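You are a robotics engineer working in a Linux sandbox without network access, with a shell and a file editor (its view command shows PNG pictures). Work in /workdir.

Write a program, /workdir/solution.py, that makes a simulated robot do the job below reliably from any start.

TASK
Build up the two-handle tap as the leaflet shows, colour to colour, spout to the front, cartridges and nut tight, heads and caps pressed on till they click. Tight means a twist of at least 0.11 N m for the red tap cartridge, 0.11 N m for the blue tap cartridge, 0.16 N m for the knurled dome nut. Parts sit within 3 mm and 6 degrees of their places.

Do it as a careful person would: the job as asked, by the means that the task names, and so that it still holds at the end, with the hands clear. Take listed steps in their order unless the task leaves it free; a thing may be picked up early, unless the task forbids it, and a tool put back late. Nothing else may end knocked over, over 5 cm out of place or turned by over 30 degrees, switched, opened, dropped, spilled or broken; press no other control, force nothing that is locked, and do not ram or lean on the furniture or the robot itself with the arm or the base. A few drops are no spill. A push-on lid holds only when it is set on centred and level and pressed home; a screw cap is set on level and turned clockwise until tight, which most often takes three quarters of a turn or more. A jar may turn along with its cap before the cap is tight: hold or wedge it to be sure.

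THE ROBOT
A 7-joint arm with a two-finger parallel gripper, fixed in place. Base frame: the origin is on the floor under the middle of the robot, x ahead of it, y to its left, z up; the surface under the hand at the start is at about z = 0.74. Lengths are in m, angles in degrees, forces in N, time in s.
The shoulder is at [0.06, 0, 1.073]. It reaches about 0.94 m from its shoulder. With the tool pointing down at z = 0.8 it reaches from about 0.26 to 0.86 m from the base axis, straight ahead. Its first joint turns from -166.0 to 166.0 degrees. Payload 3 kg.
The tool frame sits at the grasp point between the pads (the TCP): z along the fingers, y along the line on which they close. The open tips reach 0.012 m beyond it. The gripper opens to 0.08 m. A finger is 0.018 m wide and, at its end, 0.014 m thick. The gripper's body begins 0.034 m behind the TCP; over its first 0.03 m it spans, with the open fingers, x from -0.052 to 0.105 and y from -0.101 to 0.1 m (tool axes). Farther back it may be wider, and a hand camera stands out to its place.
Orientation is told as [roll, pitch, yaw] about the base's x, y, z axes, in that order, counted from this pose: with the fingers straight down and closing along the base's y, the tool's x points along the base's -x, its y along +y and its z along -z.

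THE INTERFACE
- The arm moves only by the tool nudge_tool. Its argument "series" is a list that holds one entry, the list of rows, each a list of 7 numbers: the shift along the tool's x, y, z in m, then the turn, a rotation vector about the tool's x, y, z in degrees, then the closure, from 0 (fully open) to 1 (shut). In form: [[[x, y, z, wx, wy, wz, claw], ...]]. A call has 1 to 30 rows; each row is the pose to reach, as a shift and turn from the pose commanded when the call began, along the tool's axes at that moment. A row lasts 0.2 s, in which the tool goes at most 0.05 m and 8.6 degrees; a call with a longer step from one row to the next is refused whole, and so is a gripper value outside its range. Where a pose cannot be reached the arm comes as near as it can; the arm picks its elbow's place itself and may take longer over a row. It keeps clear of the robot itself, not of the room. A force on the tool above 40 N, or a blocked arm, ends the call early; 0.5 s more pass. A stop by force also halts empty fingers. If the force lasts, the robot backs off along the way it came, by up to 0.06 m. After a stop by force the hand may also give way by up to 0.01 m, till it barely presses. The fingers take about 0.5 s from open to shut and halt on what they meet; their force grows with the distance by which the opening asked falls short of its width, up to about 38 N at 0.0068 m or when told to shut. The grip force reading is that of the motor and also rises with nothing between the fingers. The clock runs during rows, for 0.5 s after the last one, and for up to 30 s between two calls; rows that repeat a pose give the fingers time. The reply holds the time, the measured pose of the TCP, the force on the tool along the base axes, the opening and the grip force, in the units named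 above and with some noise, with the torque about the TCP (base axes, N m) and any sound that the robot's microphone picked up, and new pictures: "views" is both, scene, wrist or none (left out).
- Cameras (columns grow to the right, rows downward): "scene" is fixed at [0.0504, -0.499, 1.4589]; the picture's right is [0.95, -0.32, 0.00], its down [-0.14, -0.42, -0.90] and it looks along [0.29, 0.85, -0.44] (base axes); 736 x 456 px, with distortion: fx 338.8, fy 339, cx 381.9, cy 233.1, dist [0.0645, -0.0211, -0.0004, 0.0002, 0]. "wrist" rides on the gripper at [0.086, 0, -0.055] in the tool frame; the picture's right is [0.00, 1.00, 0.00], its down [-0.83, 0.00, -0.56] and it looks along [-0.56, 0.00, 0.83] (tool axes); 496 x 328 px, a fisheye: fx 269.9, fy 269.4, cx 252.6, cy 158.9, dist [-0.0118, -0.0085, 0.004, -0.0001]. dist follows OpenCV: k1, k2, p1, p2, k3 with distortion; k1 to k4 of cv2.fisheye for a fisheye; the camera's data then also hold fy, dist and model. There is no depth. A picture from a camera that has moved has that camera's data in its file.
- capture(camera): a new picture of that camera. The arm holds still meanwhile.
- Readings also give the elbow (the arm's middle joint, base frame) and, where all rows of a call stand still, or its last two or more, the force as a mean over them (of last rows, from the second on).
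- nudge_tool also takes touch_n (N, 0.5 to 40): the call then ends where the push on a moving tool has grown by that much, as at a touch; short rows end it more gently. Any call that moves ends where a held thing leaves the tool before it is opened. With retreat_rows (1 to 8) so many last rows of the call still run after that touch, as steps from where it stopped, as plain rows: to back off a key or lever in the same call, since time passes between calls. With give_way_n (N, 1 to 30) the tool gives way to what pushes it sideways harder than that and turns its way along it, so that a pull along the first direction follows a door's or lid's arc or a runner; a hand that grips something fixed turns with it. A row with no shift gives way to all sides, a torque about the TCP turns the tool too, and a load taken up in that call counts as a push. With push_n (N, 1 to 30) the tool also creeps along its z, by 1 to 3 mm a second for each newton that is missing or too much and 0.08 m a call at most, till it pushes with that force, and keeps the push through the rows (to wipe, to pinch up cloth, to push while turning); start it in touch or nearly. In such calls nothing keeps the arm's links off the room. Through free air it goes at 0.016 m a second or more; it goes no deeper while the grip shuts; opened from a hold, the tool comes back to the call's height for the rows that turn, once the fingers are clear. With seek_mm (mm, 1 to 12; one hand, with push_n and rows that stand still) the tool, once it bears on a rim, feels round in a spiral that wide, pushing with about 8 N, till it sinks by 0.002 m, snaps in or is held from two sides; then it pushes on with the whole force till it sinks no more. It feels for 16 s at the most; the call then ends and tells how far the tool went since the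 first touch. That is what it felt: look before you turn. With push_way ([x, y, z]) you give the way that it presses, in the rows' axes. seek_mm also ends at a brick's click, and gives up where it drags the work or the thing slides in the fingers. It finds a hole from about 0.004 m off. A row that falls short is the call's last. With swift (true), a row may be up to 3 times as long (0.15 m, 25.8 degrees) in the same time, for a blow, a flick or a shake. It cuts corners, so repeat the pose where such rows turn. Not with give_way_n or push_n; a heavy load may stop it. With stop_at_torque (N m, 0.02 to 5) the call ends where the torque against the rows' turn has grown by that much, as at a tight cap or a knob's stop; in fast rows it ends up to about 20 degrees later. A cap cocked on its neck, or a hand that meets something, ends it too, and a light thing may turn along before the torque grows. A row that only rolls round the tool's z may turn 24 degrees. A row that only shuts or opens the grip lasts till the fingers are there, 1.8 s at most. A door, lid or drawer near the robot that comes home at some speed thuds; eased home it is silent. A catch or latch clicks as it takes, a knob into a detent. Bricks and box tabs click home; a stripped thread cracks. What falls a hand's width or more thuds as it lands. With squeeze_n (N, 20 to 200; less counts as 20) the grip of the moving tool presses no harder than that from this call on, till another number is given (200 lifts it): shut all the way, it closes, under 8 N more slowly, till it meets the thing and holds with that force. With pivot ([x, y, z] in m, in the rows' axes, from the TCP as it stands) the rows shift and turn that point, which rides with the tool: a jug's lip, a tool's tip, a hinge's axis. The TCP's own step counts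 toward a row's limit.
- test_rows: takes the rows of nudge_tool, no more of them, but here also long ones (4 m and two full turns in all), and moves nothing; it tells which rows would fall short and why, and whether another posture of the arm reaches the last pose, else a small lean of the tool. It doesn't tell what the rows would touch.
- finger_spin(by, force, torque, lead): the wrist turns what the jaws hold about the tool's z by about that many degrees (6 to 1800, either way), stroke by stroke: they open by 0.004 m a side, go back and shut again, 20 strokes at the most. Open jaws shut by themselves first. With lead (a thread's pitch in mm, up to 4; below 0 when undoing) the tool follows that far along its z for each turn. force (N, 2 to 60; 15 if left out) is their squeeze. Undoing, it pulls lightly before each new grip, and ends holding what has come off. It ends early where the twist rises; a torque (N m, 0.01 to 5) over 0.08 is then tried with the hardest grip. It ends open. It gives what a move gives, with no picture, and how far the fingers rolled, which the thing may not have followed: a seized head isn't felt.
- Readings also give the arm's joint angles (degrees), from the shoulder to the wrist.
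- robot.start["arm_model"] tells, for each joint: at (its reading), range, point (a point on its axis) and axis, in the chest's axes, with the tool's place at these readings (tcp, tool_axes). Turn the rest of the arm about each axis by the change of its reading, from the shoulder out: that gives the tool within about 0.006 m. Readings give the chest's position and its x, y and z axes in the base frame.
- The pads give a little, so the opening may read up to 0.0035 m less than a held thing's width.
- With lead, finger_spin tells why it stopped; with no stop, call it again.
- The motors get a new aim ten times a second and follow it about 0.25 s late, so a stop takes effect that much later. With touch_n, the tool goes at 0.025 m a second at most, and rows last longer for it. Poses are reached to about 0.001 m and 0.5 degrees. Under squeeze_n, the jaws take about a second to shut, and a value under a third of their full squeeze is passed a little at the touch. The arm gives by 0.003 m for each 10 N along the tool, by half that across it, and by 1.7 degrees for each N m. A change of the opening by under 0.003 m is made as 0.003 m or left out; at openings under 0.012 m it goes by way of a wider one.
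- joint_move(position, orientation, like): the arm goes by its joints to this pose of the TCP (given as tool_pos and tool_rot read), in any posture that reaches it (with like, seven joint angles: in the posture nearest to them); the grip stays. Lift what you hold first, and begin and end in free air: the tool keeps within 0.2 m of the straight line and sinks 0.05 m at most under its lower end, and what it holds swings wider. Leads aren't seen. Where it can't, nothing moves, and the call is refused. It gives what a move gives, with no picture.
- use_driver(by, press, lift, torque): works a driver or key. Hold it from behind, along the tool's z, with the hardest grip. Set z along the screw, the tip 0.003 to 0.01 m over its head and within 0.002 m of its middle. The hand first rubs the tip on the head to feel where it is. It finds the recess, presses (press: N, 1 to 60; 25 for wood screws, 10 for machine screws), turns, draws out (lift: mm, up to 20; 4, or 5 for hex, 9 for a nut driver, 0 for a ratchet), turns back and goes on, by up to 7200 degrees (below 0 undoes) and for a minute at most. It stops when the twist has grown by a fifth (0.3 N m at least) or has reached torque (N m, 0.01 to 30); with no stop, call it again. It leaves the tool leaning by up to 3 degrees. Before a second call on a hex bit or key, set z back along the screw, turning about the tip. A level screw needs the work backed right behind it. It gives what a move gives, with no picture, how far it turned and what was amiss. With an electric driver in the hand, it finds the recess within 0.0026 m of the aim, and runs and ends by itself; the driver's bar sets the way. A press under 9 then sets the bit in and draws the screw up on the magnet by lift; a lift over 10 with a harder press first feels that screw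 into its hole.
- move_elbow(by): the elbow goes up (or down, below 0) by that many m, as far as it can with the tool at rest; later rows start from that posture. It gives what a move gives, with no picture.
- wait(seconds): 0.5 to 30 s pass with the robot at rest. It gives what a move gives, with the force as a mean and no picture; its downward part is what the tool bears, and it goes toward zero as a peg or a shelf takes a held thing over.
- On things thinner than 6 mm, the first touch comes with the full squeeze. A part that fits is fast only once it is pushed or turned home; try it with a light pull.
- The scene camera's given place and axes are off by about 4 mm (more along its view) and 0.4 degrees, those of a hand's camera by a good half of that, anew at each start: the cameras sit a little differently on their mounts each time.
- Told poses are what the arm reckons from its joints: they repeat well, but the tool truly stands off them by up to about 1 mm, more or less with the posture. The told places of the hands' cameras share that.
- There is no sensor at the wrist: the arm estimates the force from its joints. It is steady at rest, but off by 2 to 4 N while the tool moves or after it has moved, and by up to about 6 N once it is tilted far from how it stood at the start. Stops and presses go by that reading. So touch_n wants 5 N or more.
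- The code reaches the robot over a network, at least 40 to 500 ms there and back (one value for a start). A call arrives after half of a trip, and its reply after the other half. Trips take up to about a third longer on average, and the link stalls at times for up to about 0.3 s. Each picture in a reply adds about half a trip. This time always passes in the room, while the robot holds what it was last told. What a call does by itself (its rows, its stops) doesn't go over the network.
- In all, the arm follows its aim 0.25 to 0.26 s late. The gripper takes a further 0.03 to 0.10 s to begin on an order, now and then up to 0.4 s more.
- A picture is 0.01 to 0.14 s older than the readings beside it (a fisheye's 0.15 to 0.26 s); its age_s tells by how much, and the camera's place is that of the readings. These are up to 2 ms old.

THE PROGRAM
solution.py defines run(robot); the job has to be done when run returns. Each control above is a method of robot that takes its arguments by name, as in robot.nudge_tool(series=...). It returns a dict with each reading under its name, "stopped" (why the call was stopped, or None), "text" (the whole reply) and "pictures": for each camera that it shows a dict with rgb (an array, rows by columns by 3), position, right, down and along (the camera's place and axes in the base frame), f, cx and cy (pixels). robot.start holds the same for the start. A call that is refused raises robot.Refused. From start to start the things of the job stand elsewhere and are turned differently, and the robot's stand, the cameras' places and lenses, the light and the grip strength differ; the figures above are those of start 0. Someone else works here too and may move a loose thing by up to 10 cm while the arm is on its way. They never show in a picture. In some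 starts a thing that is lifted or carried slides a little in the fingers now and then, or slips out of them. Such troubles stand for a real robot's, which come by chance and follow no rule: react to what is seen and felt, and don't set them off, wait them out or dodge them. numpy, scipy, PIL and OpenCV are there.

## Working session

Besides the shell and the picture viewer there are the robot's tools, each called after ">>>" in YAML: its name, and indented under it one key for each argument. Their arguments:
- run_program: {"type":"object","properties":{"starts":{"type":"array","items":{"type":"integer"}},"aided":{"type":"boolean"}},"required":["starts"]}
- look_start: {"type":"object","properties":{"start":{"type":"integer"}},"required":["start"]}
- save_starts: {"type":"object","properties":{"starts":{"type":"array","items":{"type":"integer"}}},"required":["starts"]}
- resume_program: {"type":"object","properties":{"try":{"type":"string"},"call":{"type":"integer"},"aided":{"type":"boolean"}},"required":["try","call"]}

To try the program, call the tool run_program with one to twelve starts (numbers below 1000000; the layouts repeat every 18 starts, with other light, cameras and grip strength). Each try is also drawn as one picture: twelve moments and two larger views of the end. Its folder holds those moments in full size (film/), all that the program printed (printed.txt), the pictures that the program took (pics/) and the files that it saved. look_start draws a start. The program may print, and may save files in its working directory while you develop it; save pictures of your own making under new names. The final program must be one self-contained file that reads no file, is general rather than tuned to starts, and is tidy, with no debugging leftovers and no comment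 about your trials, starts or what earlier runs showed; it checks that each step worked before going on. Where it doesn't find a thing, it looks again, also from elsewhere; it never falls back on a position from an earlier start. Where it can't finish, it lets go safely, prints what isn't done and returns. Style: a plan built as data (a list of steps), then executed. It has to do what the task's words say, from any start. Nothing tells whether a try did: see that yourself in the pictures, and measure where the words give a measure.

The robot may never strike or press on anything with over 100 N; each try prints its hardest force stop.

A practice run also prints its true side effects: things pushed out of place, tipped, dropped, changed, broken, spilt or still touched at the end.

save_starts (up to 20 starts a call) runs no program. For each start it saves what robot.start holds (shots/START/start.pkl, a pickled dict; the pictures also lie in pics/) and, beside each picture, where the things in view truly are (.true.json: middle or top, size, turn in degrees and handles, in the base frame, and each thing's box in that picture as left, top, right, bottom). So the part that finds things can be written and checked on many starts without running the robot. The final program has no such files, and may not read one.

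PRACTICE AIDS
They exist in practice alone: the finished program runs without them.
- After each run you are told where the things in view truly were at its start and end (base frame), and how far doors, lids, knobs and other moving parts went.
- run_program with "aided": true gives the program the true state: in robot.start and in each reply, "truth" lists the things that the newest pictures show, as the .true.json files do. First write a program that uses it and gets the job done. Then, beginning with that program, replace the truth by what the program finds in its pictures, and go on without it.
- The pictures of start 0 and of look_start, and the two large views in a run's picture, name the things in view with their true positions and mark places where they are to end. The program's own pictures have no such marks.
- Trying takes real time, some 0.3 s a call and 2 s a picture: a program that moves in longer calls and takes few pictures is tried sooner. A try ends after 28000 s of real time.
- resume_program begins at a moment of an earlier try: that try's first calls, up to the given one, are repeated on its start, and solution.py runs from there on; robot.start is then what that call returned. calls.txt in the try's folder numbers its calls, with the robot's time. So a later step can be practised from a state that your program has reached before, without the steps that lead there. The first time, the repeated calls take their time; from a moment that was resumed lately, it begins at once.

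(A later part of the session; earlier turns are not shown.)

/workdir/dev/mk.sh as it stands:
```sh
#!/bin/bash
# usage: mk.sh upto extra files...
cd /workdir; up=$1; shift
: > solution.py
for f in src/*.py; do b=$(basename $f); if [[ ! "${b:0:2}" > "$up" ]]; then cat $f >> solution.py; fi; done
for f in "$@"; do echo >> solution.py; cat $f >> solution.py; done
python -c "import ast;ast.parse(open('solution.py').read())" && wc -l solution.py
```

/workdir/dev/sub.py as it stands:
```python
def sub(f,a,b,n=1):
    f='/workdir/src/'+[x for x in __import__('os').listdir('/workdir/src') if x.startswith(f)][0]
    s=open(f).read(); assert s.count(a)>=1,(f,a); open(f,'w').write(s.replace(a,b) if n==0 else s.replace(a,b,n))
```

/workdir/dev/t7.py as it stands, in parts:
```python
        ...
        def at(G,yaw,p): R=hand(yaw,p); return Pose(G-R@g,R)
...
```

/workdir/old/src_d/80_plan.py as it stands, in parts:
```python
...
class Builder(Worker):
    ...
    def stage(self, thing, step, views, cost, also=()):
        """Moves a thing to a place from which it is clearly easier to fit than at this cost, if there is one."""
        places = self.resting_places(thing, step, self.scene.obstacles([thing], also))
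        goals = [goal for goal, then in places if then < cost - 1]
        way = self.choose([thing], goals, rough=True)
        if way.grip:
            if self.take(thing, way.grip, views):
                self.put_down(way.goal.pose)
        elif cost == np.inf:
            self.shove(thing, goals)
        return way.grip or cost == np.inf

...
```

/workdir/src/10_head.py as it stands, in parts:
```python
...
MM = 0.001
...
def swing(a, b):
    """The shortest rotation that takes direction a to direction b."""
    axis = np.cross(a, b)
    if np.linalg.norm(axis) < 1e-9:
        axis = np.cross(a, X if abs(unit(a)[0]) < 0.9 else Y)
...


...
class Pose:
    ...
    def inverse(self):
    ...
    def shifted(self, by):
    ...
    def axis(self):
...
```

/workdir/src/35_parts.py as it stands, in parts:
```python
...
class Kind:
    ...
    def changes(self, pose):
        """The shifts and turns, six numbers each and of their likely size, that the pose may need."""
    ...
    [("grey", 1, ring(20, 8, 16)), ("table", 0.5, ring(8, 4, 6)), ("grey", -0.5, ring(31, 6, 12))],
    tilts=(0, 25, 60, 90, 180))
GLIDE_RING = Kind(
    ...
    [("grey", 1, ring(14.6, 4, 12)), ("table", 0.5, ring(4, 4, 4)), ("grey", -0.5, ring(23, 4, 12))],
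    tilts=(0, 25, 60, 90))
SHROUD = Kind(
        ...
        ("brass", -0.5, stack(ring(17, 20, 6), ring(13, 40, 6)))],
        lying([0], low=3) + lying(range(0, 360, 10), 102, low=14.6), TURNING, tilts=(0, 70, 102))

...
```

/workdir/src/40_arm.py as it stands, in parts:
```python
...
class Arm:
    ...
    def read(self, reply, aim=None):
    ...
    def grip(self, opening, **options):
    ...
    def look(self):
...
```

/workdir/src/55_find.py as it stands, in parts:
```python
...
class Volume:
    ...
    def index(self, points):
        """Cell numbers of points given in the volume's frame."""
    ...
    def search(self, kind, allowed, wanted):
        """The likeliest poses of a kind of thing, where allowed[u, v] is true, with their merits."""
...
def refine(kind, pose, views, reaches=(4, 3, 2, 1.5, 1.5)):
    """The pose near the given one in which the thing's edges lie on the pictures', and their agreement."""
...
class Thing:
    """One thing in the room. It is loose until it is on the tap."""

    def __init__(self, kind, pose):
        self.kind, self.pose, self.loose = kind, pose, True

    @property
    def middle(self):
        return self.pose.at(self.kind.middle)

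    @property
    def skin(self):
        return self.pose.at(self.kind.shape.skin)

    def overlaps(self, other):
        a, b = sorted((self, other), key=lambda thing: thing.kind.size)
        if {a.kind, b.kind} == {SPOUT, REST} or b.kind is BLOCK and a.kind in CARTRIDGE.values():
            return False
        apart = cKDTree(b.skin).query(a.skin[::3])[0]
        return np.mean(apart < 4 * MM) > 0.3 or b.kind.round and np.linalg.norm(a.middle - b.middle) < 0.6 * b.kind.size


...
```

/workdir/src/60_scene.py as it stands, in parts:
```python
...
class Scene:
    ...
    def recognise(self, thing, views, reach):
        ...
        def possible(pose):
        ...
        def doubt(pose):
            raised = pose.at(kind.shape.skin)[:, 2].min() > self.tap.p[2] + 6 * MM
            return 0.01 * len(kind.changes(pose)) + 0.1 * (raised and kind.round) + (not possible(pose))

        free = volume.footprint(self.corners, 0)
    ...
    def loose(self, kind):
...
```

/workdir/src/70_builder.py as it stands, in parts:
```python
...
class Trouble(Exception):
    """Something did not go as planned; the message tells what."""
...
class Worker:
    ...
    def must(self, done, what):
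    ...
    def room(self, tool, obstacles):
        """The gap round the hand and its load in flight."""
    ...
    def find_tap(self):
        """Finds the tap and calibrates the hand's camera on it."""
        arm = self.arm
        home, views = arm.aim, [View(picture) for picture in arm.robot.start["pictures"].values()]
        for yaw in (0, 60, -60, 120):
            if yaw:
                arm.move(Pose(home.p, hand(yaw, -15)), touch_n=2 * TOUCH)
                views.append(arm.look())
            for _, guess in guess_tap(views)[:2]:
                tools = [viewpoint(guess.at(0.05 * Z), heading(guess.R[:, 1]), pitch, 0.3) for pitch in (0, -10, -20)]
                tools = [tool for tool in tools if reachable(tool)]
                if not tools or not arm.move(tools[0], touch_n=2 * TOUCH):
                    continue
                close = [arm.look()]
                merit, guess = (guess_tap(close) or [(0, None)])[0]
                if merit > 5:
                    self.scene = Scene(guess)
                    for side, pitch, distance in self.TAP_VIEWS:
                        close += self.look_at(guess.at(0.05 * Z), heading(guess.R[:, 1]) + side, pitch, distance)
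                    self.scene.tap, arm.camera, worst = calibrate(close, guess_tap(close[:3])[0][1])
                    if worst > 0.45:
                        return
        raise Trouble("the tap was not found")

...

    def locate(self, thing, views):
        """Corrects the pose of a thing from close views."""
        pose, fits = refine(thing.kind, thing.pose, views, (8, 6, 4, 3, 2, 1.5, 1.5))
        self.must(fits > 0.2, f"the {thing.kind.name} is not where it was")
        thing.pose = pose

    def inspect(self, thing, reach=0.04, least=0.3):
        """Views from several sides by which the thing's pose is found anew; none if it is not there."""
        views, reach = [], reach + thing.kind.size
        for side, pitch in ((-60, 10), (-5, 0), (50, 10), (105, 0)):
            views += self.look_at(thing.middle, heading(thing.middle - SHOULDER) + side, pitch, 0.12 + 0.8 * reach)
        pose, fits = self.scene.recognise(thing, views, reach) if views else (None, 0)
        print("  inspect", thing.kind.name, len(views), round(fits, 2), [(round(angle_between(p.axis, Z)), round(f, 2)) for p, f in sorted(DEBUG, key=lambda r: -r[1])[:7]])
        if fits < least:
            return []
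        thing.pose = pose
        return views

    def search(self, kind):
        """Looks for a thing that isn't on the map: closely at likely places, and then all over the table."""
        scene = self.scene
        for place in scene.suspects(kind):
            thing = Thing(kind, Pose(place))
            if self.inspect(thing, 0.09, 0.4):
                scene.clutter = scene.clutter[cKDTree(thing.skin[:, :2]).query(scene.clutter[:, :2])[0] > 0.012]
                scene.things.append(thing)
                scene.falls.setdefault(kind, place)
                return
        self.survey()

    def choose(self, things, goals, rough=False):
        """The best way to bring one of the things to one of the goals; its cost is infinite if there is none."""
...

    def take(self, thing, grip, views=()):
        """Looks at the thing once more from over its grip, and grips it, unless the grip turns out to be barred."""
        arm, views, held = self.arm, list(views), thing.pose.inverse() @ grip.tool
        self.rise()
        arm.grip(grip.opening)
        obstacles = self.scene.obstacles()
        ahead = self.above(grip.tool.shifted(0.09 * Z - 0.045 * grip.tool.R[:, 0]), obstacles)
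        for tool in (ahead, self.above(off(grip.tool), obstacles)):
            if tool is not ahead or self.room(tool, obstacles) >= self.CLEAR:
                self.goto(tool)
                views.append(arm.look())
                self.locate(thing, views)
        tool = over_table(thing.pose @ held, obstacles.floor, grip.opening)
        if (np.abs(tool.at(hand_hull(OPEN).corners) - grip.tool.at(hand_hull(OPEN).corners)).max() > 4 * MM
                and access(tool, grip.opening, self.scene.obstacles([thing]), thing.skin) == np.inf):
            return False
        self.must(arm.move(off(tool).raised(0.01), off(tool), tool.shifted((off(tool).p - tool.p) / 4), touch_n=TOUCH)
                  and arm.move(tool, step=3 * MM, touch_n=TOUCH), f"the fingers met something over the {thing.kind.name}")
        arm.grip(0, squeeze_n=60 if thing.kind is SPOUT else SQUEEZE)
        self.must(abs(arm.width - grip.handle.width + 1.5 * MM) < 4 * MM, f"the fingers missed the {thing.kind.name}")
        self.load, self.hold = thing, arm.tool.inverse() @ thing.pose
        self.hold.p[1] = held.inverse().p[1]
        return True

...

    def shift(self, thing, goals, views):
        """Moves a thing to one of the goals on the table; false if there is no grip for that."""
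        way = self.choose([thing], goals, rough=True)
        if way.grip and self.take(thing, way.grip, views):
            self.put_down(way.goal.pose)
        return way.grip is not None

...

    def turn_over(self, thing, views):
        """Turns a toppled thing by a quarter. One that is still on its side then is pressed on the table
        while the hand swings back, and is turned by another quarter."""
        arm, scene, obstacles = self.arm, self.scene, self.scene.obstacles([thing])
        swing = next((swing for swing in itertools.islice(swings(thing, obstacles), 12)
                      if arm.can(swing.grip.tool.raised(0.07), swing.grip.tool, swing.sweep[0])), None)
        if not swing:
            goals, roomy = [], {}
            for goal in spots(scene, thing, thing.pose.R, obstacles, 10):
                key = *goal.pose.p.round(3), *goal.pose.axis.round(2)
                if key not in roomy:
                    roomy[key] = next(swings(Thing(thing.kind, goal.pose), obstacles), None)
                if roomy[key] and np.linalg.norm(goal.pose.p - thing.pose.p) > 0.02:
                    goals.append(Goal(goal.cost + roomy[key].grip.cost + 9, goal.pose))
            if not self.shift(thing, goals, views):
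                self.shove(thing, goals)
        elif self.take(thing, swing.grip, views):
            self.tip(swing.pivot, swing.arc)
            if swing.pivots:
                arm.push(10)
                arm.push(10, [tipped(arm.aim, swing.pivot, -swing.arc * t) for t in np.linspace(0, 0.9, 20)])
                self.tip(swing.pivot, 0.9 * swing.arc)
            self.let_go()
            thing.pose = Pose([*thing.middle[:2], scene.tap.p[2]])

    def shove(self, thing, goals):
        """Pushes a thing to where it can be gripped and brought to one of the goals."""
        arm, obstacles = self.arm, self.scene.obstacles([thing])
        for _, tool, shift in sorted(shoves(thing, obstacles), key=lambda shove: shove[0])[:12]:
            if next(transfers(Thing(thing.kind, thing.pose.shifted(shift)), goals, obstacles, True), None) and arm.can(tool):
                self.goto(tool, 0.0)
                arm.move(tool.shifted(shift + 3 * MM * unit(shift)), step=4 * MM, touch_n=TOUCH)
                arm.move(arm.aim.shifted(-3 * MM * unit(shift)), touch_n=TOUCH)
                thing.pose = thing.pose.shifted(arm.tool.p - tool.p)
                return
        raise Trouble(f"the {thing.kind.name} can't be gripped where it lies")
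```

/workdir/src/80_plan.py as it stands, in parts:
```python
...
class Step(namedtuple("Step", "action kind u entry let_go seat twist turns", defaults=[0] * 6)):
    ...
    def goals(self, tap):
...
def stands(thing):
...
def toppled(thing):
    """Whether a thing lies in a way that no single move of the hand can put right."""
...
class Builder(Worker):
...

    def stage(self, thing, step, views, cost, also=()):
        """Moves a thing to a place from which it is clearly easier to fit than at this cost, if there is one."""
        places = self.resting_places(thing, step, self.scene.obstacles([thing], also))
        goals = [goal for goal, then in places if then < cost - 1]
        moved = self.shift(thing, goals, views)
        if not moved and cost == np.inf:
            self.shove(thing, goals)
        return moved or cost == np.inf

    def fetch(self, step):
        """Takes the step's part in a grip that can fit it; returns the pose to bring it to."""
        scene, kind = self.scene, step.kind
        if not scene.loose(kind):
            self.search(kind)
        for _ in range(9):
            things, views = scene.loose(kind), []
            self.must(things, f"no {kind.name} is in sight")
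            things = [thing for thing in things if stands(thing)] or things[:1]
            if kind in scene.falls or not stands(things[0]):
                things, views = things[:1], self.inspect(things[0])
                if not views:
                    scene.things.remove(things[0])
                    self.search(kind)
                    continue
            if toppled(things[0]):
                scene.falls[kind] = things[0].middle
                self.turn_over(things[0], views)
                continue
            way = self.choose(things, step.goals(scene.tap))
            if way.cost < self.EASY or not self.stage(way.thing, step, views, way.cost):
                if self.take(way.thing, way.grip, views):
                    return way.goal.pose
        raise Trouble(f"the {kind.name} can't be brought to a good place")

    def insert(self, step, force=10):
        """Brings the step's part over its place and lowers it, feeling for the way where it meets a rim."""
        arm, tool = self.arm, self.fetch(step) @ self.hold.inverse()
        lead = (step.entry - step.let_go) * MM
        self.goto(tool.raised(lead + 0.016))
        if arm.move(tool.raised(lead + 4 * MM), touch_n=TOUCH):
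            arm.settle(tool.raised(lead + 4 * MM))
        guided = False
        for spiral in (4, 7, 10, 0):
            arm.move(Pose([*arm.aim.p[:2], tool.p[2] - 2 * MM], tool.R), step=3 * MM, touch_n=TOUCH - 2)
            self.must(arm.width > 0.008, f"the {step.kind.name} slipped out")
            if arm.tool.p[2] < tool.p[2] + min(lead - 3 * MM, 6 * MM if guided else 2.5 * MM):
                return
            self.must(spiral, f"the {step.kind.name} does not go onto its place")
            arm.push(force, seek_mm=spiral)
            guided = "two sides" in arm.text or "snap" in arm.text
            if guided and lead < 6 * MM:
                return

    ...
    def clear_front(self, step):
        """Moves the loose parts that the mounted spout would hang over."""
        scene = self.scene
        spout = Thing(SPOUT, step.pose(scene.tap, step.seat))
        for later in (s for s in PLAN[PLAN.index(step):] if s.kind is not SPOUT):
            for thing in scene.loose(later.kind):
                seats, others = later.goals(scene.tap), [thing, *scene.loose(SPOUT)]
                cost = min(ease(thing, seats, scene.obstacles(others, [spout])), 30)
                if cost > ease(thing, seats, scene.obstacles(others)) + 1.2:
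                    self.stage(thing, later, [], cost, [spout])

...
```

```bash
cd /workdir/dev; cat > _e.py <<'E'
from sub import sub
sub('35','tilts=(0, 25, 60, 90, 180))','tilts=(0, 25, 60, 90))')
sub('35','102, low=14.6)','102, low=15.5)')
sub('60','''            raised = pose.at(kind.shape.skin)[:, 2].min() > self.tap.p[2] + 6 * MM
            return 0.01 * len(kind.changes(pose)) + 0.1 * (raised and kind.round) + (not possible(pose))
''','''            raised = pose.at(kind.shape.skin)[:, 2].min() > self.tap.p[2] + 6 * MM
            return kind.round * (0.045 * (pose.axis[2] < 0.99999) + 0.1 * raised + (not possible(pose)))
''')
sub('55','''    """One thing in the room. It is loose until it is on the tap."""

    def __init__(self, kind, pose):
        self.kind, self.pose, self.loose = kind, pose, True
''','''    """One thing in the room. It is loose until it is on the tap; views are close ones of it where it lies."""

    def __init__(self, kind, pose):
        self.kind, self.pose, self.loose, self.views = kind, pose, True, []
''')
sub('70','''    def locate(self, thing, views):
        """Corrects the pose of a thing from close views."""
        pose, fits = refine(thing.kind, thing.pose, views, (8, 6, 4, 3, 2, 1.5, 1.5))
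''','''    def locate(self, thing):
        """Corrects the pose of a thing by one more view."""
        thing.views.append(self.arm.look())
        pose, fits = refine(thing.kind, thing.pose, thing.views, (8, 6, 4, 3, 2, 1.5, 1.5))
''')
sub('70','''"""Views from several sides by which the thing's pose is found anew; none if it is not there."""''','''"""Finds the thing's pose anew from several sides; false if it is not there."""''')
sub('70','''        if fits < least:
            return []
        thing.pose = pose
        return views
''','''        if fits > least:
            thing.pose, thing.views = pose, views
        return fits > least
''')
sub('70','def take(self, thing, grip, views=()):','def take(self, thing, grip):')
sub('70','arm, views, held = self.arm, list(views), thing.pose.inverse() @ grip.tool','arm, held = self.arm, thing.pose.inverse() @ grip.tool')
sub('70','''                views.append(arm.look())
                self.locate(thing, views)
''','''                self.locate(thing)
''')
sub('70','''thing.skin) == np.inf):
            return False
''','''thing.skin) == np.inf):
            return False
        thing.views = []
''')
sub('70','def shift(self, thing, goals, views):','def shift(self, thing, goals):')
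sub('70','self.take(thing, way.grip, views)','self.take(thing, way.grip)')
sub('70','def turn_over(self, thing, views):','def turn_over(self, thing):')
sub('70','self.shift(thing, goals, views)','self.shift(thing, goals)')
sub('70','self.take(thing, swing.grip, views)','self.take(thing, swing.grip)')
sub('70','thing.pose = thing.pose.shifted(arm.tool.p - tool.p)','thing.pose, thing.views = thing.pose.shifted(arm.tool.p - tool.p), []')
sub('80','def stage(self, thing, step, views, cost, also=()):','def stage(self, thing, step, cost, also=()):')
sub('80','self.shift(thing, goals, views)','self.shift(thing, goals)')
sub('80','self.stage(thing, later, [], cost, [spout])','self.stage(thing, later, cost, [spout])')
s=open('/workdir/src/80_plan.py').read()
i,j=s.index('        for _ in range(9):\n'),s.index('    def insert(')
s=s[:i]+'''        for _ in range(12):
            things = sorted(scene.loose(kind), key=lambda thing: (not stands(thing), not thing.views))
            self.must(things, f"no {kind.name} is in sight")
            thing = things[0]
            sure = stands(thing) and kind not in scene.falls
            if not (sure or thing.views or self.inspect(thing)):
                scene.things.remove(thing)
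                self.search(kind)
            elif toppled(thing):
                scene.falls[kind] = thing.middle
                self.turn_over(thing)
            else:
                way = self.choose(list(filter(stands, things)) if sure else [thing], step.goals(scene.tap))
                if (way.cost < self.EASY or not self.stage(way.thing, step, way.cost)) and self.take(way.thing, way.grip):
                    return way.goal.pose
        raise Trouble(f"the {kind.name} can't be brought to a good place")

'''+s[j:]
open('/workdir/src/80_plan.py','w').write(s)
sub('70','''            if self.inspect(thing, 0.09, 0.4):
''','''            if self.inspect(thing, 0.09, 0.38):
                thing.views = []
''')
E
python _e.py; cd ..; sed -n 296,304p runs/036_start0/trace.txt | cut -c1-250; sed -n 296,303p runs/036_start1/trace.txt | cut -c1-250
```

```text
243 nudge_tool series=1rows claw0.36 views=wrist t354.4 p[0.4181, 0.2651, 0.8173] r[0.0, 0.0, 56.4] F[1.4, -0.5, 1.1] Tz-0.12 w0.051 j[27, 14, 9, 147, -6, 19, -15] pic 28
  refine shroud n2 fit 0.53 d[ 0.13 -0.08  0.  ] turn 0.0
244 nudge_tool series=5rows claw0.36 touch_n=8 t357.5 p[0.4171, 0.265, 0.7694] r[-0.1, 0.0, 56.4] F[0.7, 0.8, 0.9] Tz0.14 w0.051 j[29, 22, 6, 146, -10, 12, -12] 
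245 nudge_tool series=3rows claw0.36 touch_n=8 t358.7 p[0.417, 0.265, 0.7628] r[0.0, 0.0, 56.9] F[0.3, 0.2, 0.0] Tz-0.04 w0.051 j[29, 24, 5, 145, -10, 12, -12] 
246 nudge_tool series=1rows claw1.00 squeeze_n=22 t360.1 p[0.417, 0.2649, 0.7628] r[0.0, 0.0, 56.9] F[0.2, -0.1, 0.2] Tz-0.04 w0.0396 j[29, 24, 5, 145, -10, 12, -12] mean force: [0.17, 0.12, 0.12]
247 nudge_tool series=2rows claw1.00 touch_n=20.0 t363.4 p[0.4172, 0.2651, 0.8292] r[-0.1, -0.1, 56.8] F[1.2, -0.5, 0.2] Tz-0.09 w0.0249 j[26, 12, 10, 148, -6, 21, -16] stopped in row 2: the held thing left the tool; the commanded pose is now the mea
# HELD valve shroud [  8.08 -27.16  66.09] 179
# Trying again, as the hand could not rise.
# >> free_hand [382s]
242 nudge_tool series=3rows claw0.36 touch_n=8 t363.9 p[0.2218, 0.399, 0.7627] r[0.1, 0.1, 87.8] F[1.0, 0.2, 1.2] Tz0.1 w0.0511 j[57, 23, 8, 148, -16, 10, -8] 
243 nudge_tool series=1rows claw1.00 squeeze_n=22 t365.2 p[0.2217, 0.399, 0.7628] r[0.1, 0.1, 87.8] F[1.1, 0.3, 1.2] Tz0.11 w0.0405 j[57, 23, 8, 148, -16, 10, -8] mean force: [1.02, 0.22, 1.24]
244 nudge_tool series=2rows claw1.00 touch_n=20.0 t368.7 p[0.2217, 0.3991, 0.8324] r[0.1, 0.1, 87.8] F[2.3, 1.0, -0.5] Tz0.01 w0.0405 j[50, 10, 16, 150, -8, 20, -14] 
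# HELD valve shroud [ 0.03 -0.34 -0.69] 0
245 test_rows series=3rows claw1.00  every row is in reach
246 nudge_tool series=9rows claw1.00 t370.8 p[0.2729, 0.5312, 0.8728] r[0.1, 0.4, 105.5] F[1.1, 0.5, 0.3] Tz0.0 w0.0225 j[52, 22, 16, 122, -10, 38, -30] heard: thud | stopped in row 7: the held thing left the tool; the commanded pose is now the measu
# Trying again, as the hand was stopped in flight.
# >> free_hand [401s]
```

```bash
cd /workdir; dev/mk.sh 99 dev/hook.py dev/rec.py; python -m pyflakes solution.py 2>/dev/null | head
```

```text
2054 solution.py
```

>>> run_program:
  starts: [0,1,8,6]
  aided: true

```text
start 0: the program ran to its end; ended at 362 s after 274 calls; force stops 0; side effects: tp valve hot is still touched; picture: runs/042_start0/film.png
truly, at the start (base frame, m): base ring middle [0.293, 0.201, 0.744], turned -57.0 degrees; valve shroud middle [0.327, 0.34, 0.756], turned -67.0 degrees; base ring middle [0.243, 0.266, 0.744], turned 96.0 degrees; valve shroud middle [0.418, 0.266, 0.756], turned -172.0 degrees; glide ring middle [0.578, -0.02, 0.742], turned -141.0 degrees; glide ring middle [0.563, 0.048, 0.742], turned -69.0 degrees; swivel spout middle [0.861, -0.102, 0.755], turned 70.0 degrees; red tap cartridge middle [0.481, 0.353, 0.77], turned -45.0 degrees; red tap head middle [0.502, 0.0, 0.754], turned -24.0 degrees; red index cap middle [0.489, 0.189, 0.747], turned -21.0 degrees; blue tap cartridge middle [0.438, 0.396, 0.77], turned -45.0 degrees; blue tap head middle [0.407, 0.152, 0.754], turned -53.0 degrees; blue index cap middle [0.502, 0.122, 0.747], turned -17.0 degrees; knurled dome nut middle [0.707, 0.014, 0.752], turned -36.0 degrees; spout rest middle [0.767, -0.035, 0.763], turned -42.0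 degrees
truly, at the end (base frame, m): base ring middle [0.556, 0.258, 0.788], turned -56.0 degrees; valve shroud middle [0.327, 0.34, 0.756], turned -67.0 degrees; base ring middle [0.683, 0.13, 0.788], turned 13.0 degrees; valve shroud middle [0.418, 0.266, 0.756], turned -172.0 degrees; glide ring middle [0.578, -0.02, 0.742], turned -141.0 degrees; glide ring middle [0.563, 0.048, 0.742], turned -69.0 degrees; swivel spout middle [0.861, -0.102, 0.755], turned 70.0 degrees; red tap cartridge middle [0.603, -0.102, 0.767], turned -103.0 degrees; red tap head middle [0.502, 0.0, 0.754], turned -24.0 degrees; red index cap middle [0.489, 0.189, 0.747], turned -21.0 degrees; blue tap head middle [0.407, 0.152, 0.754], turned -53.0 degrees; blue index cap middle [0.502, 0.122, 0.747], turned -17.0 degrees; knurled dome nut middle [0.707, 0.014, 0.752], turned -36.0 degrees; spout rest middle [0.767, -0.035, 0.763], turned -42.0 degrees; tap leaflet middle [0.72, 0.327, 0.873], turned -46.0 degrees
  brass base ring 0.0
  brass base ring 0.01
Trying again, as the hand could not rise.
  inspect blue cartridge 4 0.66 [(0, 0.66), (0, 0.38), (76, 0.33), (66, 0.32), (102, 0.31), (72, 0.3), (102, 0.3)]
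  test blue cartridge 21.0/-0.09 20.4/0.19 19.8/0.01 19.2/-0.10 18.6/-0.09 18.9/0.29 19.5/0.25
  proud blue cartridge 0.5 [-0.8 -0.6  2.7] 0
Trying again, as the hand could not rise.
Giving up, as the hand met something on its way down. Not done:
  screw on: red cartridge
  lay: shroud
  lay: shroud
  lay: glide ring
  clear front: spout
  lay: spout
  square spout: spout
  lay: glide ring
  screw on: dome nut
  square spout: spout
  click on: red head
  click on: blue head
  click on: red cap
  click on: blue cap

start 1: the program ran to its end; ended at 1056 s after 705 calls; force stops 0; side effects: none; picture: runs/042_start1/film.png
truly, at the start (base frame, m): base ring middle [0.228, 0.499, 0.744], turned 1.0 degrees; valve shroud middle [0.222, 0.399, 0.756], turned 61.0 degrees; base ring middle [0.05, 0.739, 0.744], turned -108.0 degrees; valve shroud middle [0.09, 0.546, 0.756], turned 175.0 degrees; glide ring middle [0.584, 0.437, 0.742], turned -93.0 degrees; glide ring middle [0.375, 0.543, 0.742], turned -93.0 degrees; swivel spout middle [0.685, 0.555, 0.794], turned -18.0 degrees; red tap cartridge middle [0.192, 0.617, 0.77], turned -4.0 degrees; red tap head middle [0.457, 0.419, 0.754], turned -40.0 degrees; red index cap middle [0.294, 0.546, 0.747], turned -22.0 degrees; blue tap cartridge middle [0.132, 0.621, 0.77], turned -4.0 degrees; blue tap head middle [0.313, 0.437, 0.754], turned -8.0 degrees; blue index cap middle [0.491, 0.541, 0.747], turned -2.0 degrees; knurled dome nut middle [0.594, 0.512, 0.752], turned 97.0 degrees; vent tube middle [-0.007, 0.592, 0.784], turned 0.0 degrees; vent tube middle [-0.073, 0.592, 0.784], turned 0.0 degrees
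truly, at the end (base frame, m): base ring middle [0.31, 0.625, 0.788], turned 31.0 degrees; valve shroud middle [0.31, 0.625, 0.808], turned 90.0 degrees; base ring middle [0.489, 0.626, 0.788], turned -148.0 degrees; valve shroud middle [0.49, 0.626, 0.808], turned 76.0 degrees; glide ring middle [0.4, 0.625, 0.832], turned -170.0 degrees; swivel spout middle [0.4, 0.545, 0.828], turned 0.0 degrees; red tap head middle [0.31, 0.625, 0.84], turned -49.0 degrees; red index cap middle [0.31, 0.625, 0.855], turned 37.0 degrees; blue tap head middle [0.49, 0.625, 0.84], turned 21.0 degrees; blue index cap middle [0.49, 0.625, 0.856], turned -2.0 degrees; knurled dome nut middle [0.4, 0.625, 0.846], turned 159.0 degrees; valve block middle [0.162, 0.619, 0.748], turned -4.0 degrees; green teat cover middle [0.0, 0.42, 0.762], turned 0.0 degrees; tap leaflet middle [0.4, 0.784, 0.873], turned -1.0 degrees; yellow teat cover middle [0.0, 0.5, 0.762], turned 0.0 degrees; vent tube middle [-0.007, 0.592, 0.784], turned 0.0 degrees
  brass base ring 0.0
  brass base ring 0.0
  test blue cartridge 20.6/0.13 20.2/0.14 19.5/0.04 18.6/-0.01 18.8/0.47 19.6/0.48
  proud blue cartridge 0.3 [0.4 0.  0.1] 0
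  test red cartridge 19.7/0.38 20.3/0.59
  proud red cartridge 0.2 [0.3 1.2 1.3] 0
  brass shroud 0.0
  brass shroud 0.0
  brass glide ring 0.0
Trying again, as the hand could not rise.
  inspect spout 3 0.6 [(1, 0.6), (1, 0.6)]
  inspect spout 4 0.55 [(11, 0.55), (11, 0.55)]
  brass spout 0.0
  brass glide ring 0.0
  test dome nut 34.9/0.07 34.9/0.56 35.4/0.18 35.7/0.34
  proud dome nut -0.7 [ 0.7 -0.1  0.4] 0
  proud red head -0.2 [1.6 0.4 1. ] 1
  proud blue head 0.0 [-5.5 -9.6 21.7] 2
  inspect red cap 3 0.7 [(0, 0.7), (0, 0.7), (0, 0.7), (0, 0.7), (52, 0.65), (70, 0.64), (71, 0.64)]
  proud red cap 0.3 [ 0.5 -1.8  4.1] 3
  proud blue cap 0.3 [ 1.1 -2.5  4.6] 4
The tap is built up.

start 8: the program ran to its end; ended at 462 s after 450 calls; force stops 0; side effects: none; picture: runs/042_start8/film.png
truly, at the start (base frame, m): base ring middle [0.079, 0.733, 0.744], turned -56.0 degrees; valve shroud middle [0.164, 0.55, 0.756], turned 46.0 degrees; base ring middle [0.027, 0.535, 0.744], turned -117.0 degrees; valve shroud middle [0.021, 0.446, 0.756], turned -106.0 degrees; glide ring middle [0.137, 0.466, 0.742], turned -24.0 degrees; glide ring middle [0.343, 0.552, 0.742], turned -6.0 degrees; swivel spout middle [0.632, 0.515, 0.767], turned 1.0 degrees; red tap cartridge middle [0.104, 0.64, 0.77], turned 0.0 degrees; red tap head middle [0.304, 0.445, 0.754], turned 0.0 degrees; red index cap middle [0.265, 0.534, 0.747], turned -33.0 degrees; blue tap cartridge middle [0.044, 0.64, 0.77], turned 0.0 degrees; blue tap head middle [0.232, 0.405, 0.754], turned -1.0 degrees; blue index cap middle [0.35, 0.502, 0.747], turned -5.0 degrees; knurled dome nut middle [0.419, 0.48, 0.752], turned -16.0 degrees; valve block middle [0.074, 0.64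, 0.748], turned 0.0 degrees; green teat cover middle [-0.05, 0.42, 0.762], turned 0.0 degrees
truly, at the end (base frame, m): base ring middle [0.124, 0.794, 0.744], turned -55.0 degrees; valve shroud middle [0.163, 0.549, 0.756], turned 47.0 degrees; base ring middle [0.157, 0.564, 0.763], turned -113.0 degrees; valve shroud middle [0.021, 0.446, 0.756], turned -106.0 degrees; glide ring middle [0.137, 0.466, 0.742], turned -24.0 degrees; glide ring middle [0.343, 0.552, 0.742], turned -6.0 degrees; swivel spout middle [0.632, 0.515, 0.767], turned 1.0 degrees; red tap cartridge middle [0.104, 0.64, 0.77], turned 0.0 degrees; red tap head middle [0.304, 0.445, 0.754], turned 0.0 degrees; red index cap middle [0.265, 0.534, 0.747], turned -33.0 degrees; blue tap cartridge middle [0.044, 0.64, 0.77], turned 0.0 degrees; blue tap head middle [0.232, 0.405, 0.754], turned -1.0 degrees; blue index cap middle [0.35, 0.502, 0.747], turned -5.0 degrees; knurled dome nut middle [0.419, 0.48, 0.752], turned -16.0 degrees; valve block middle [0.074, 0.64, 0.748], turned 0.0 degrees; tap leaflet middle [0.385, 0.788, 0.873], turned 2.0 degrees
Trying again, as the fingers missed the base ring.
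Trying again, as the hand was stopped in flight.
  inspect base ring 1 0.53 [(29, 0.56), (0, 0.53), (0, 0.53), (0, 0.53), (0, 0.53), (29, 0.53), (30, 0.34)]
Trying again, as the base ring can't be gripped where it lies.
  inspect base ring 1 0.53 [(30, 0.55), (30, 0.55), (0, 0.53), (0, 0.53), (0, 0.53), (0, 0.53), (29, 0.35)]
Trying again, as the base ring can't be gripped where it lies.
  inspect base ring 1 0.55 [(30, 0.56), (30, 0.56), (0, 0.55), (0, 0.55), (0, 0.55), (0, 0.55), (30, 0.34)]
Trying again, as the base ring can't be gripped where it lies.
  inspect base ring 1 0.54 [(30, 0.56), (30, 0.55), (0, 0.54), (0, 0.54), (0, 0.54), (0, 0.54), (30, 0.35)]
Giving up, as the base ring can't be gripped where it lies. Not done:
  lay: base ring
  lay: base ring
  screw on: blue cartridge
  screw on: red cartridge
  lay: shroud
  lay: shroud
  lay: glide ring
  clear front: spout
  lay: spout
  square spout: spout
  lay: glide ring
  screw on: dome nut
  square spout: spout
  click on: red head
  click on: blue head
  click on: red cap
  click on: blue cap

start 6: the program ran to its end; ended at 1278 s after 920 calls; force stops 1, the hardest at 50 N; side effects: none; picture: runs/042_start6/film.png
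truly, at the start (base frame, m): base ring middle [0.156, 0.469, 0.744], turned 160.0 degrees; valve shroud middle [0.099, 0.387, 0.756], turned 111.0 degrees; base ring middle [0.083, 0.703, 0.744], turned 19.0 degrees; valve shroud middle [0.025, 0.386, 0.756], turned -62.0 degrees; glide ring middle [0.608, 0.362, 0.742], turned 96.0 degrees; glide ring middle [0.487, 0.465, 0.742], turned -142.0 degrees; swivel spout middle [0.596, 0.521, 0.794], turned -8.0 degrees; red tap cartridge middle [0.182, 0.589, 0.75], turned -120.0 degrees; red tap head middle [0.338, 0.371, 0.754], turned 163.0 degrees; red index cap middle [0.256, 0.418, 0.747], turned -29.0 degrees; blue tap cartridge middle [0.064, 0.568, 0.77], turned -9.0 degrees; blue tap head middle [0.195, 0.383, 0.754], turned -20.0 degrees; blue index cap middle [0.224, 0.483, 0.747], turned 5.0 degrees; knurled dome nut middle [0.419, 0.458, 0.752], turned -151.0 degrees; vent tube middle [-0.057, 0.542, 0.784], turned 0.0 degrees; vent tube middle [-0.123, 0.542, 0.784], turned 0.0 degrees
truly, at the end (base frame, m): base ring middle [0.26, 0.575, 0.788], turned -140.0 degrees; valve shroud middle [0.26, 0.576, 0.808], turned 92.0 degrees; base ring middle [0.44, 0.576, 0.788], turned 39.0 degrees; valve shroud middle [0.44, 0.576, 0.808], turned -152.0 degrees; swivel spout middle [0.35, 0.495, 0.828], turned 0.0 degrees; red tap head middle [0.26, 0.575, 0.84], turned 162.0 degrees; red index cap middle [0.26, 0.575, 0.855], turned 32.0 degrees; blue tap head middle [0.44, 0.575, 0.84], turned -115.0 degrees; blue index cap middle [0.44, 0.575, 0.855], turned -55.0 degrees; knurled dome nut middle [0.35, 0.575, 0.846], turned -79.0 degrees; valve block middle [0.094, 0.563, 0.748], turned -9.0 degrees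; tap leaflet middle [0.379, 0.746, 0.873], turned 0.0 degrees; spout rest middle [0.578, 0.515, 0.763], turned -7.0 degrees; vent tube middle [-0.057, 0.542, 0.784], turned 0.0 degrees
  brass base ring 0.02
  brass base ring 0.0
  test blue cartridge 20.9/0.20 20.7/0.14 20.0/0.14 19.3/0.09 18.6/-0.09 18.6/0.33 19.3/0.42
  proud blue cartridge 1.3 [ 1.1 -2.2  1.9] 0
  inspect red cartridge 4 0.58 [(102, 0.63), (102, 0.62), (102, 0.51), (82, 0.45), (65, 0.43), (102, 0.4), (65, 0.38)]
  inspect red cartridge 4 0.61 [(102, 0.66), (102, 0.64), (102, 0.51), (76, 0.43), (69, 0.42), (102, 0.39), (77, 0.39)]
  test red cartridge 21.2/0.31 20.9/0.13 20.5/0.14 20.0/0.01 19.1/-0.13 18.4/0.28 18.9/0.56
  proud red cartridge 1.1 [-0.2 -1.3  1.6] 0
  brass shroud 0.0
  brass shroud 0.0
  brass glide ring 0.0
  inspect spout 4 0.67 [(1, 0.67), (1, 0.67)]
  brass spout 0.0
  brass glide ring 0.0
  test dome nut 35.0/0.10 35.0/0.53 35.4/0.41 35.7/0.41
  proud dome nut 0.2 [ 0.4 -1.6  1.2] 0
Trying again, as the fingers missed the red head.
  proud red head 0.9 [ 2.2 -0.5  0.4] 1
  proud blue head 15.6 [ 0.9 -0.2  1.4] 1
  proud blue head -13.1 [0.6 0.4 3.4] 1
Trying again, as the blue head is not on the tap.
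  inspect blue head 4 0.56 [(180, 0.61), (180, 0.61), (180, 0.61), (0, 0.47), (0, 0.47), (0, 0.47), (0, 0.47)]
  inspect blue head 4 0.47 [(180, 0.52), (180, 0.52), (180, 0.52), (180, 0.52), (0, 0.44), (0, 0.44), (0, 0.44)]
  SLID blue tap head call 808 [ 0.05  0.28 -1.07] -4 w 0.0428
  SLID blue tap head call 810 [  4.6   -0.4  -21.79] -83 w 0.0421
  inspect blue head 4 0.56 [(0, 0.56), (0, 0.56), (17, 0.43), (30, 0.43), (20, 0.34), (180, 0.33), (180, 0.32)]
  proud blue head 0.9 [0.1 0.  5. ] 2
  proud red cap 1.3 [ 0.9 -0.8  4.5] 3
  proud blue cap 1.4 [-1.8 -1.4  2.7] 4
The tap is built up.
```

```bash
cd /workdir; ls; ls src dev runs | head -150; wc -l src/*
```

```text
data
dev
old
pics
runs
shots
solution.py
src
start0
dev:
_e.py
_res.py
_state.py
a.png
b.png
ba0.py
base0.py
corr.npy
corr0.npy
corr6.npy
corr8.npy
dv.py
e1.py
e1h.py
e2.py
e3.py
e4.py
e5.py
e6.py
f1.py
f2.py
f3.py
f4.py
findtap0.py
findtap1.py
g1.py
g2.py
g3.py
g4.py
grid.py
hook.py
m.png
m0.png
m2.png
m9.png
mk.sh
mkdata.py
mont.py
n1.py
n2.py
n3.py
n4.py
o1.txt
o2.txt
p1.py
p2.py
p3.py
p4.py
p5.py
p6.py
p7.py
q1.py
rec.py
res.sh
s1.py
scene_a.png
scene_b.png
scene_c.png
state.py
sub.py
t1.py
t2.py
t3.py
t4.py
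t5.py
t6.py
t7.py
tap8.pkl
tomo.py
tr.sh
v1.py
vis0.py
vol.png
wrist_a.png
wrist_b.png
x0.py
z1.py
z2.py
z3.py
z4.py
z5.py
z6.py
z7.py
z8.py
z9.py

runs:
002_start8
003_start8
004_start8
005_start8
006_start8
007_start0
007_start6
007_start8
008_start9
009_start9
010_start9
011_start9
012_start9
013_start9
014_start0
014_start11
015_start1
015_start2
015_start3
015_start4
015_start5
015_start6
015_start7
015_start8
016_start10
016_start12
016_start13
016_start14
016_start15
016_start16
016_start17
016_start9
017_start3
018_start3
019_start3
020_start9
021_start9
022_start9
023_start9
024_start9
025_start9
026_start9
027_start9
028_start9
029_start9
030_start16
030_start4
030_start8
031_start8
032_start8
033_start4
034_start4
035_start11
035_start4
035_start5
035_start8
036_start0
036_start1
036_start2
036_start3
037_start0
038_start0
   86 src/10_head.py
  150 src/20_view.py
  188 src/30_fit.py
  123 src/35_parts.py
  156 src/40_arm.py
   71 src/50_tap.py
  216 src/55_find.py
  164 src/60_scene.py
  231 src/65_grips.py
  280 src/70_builder.py
  297 src/80_plan.py
 1962 total
```

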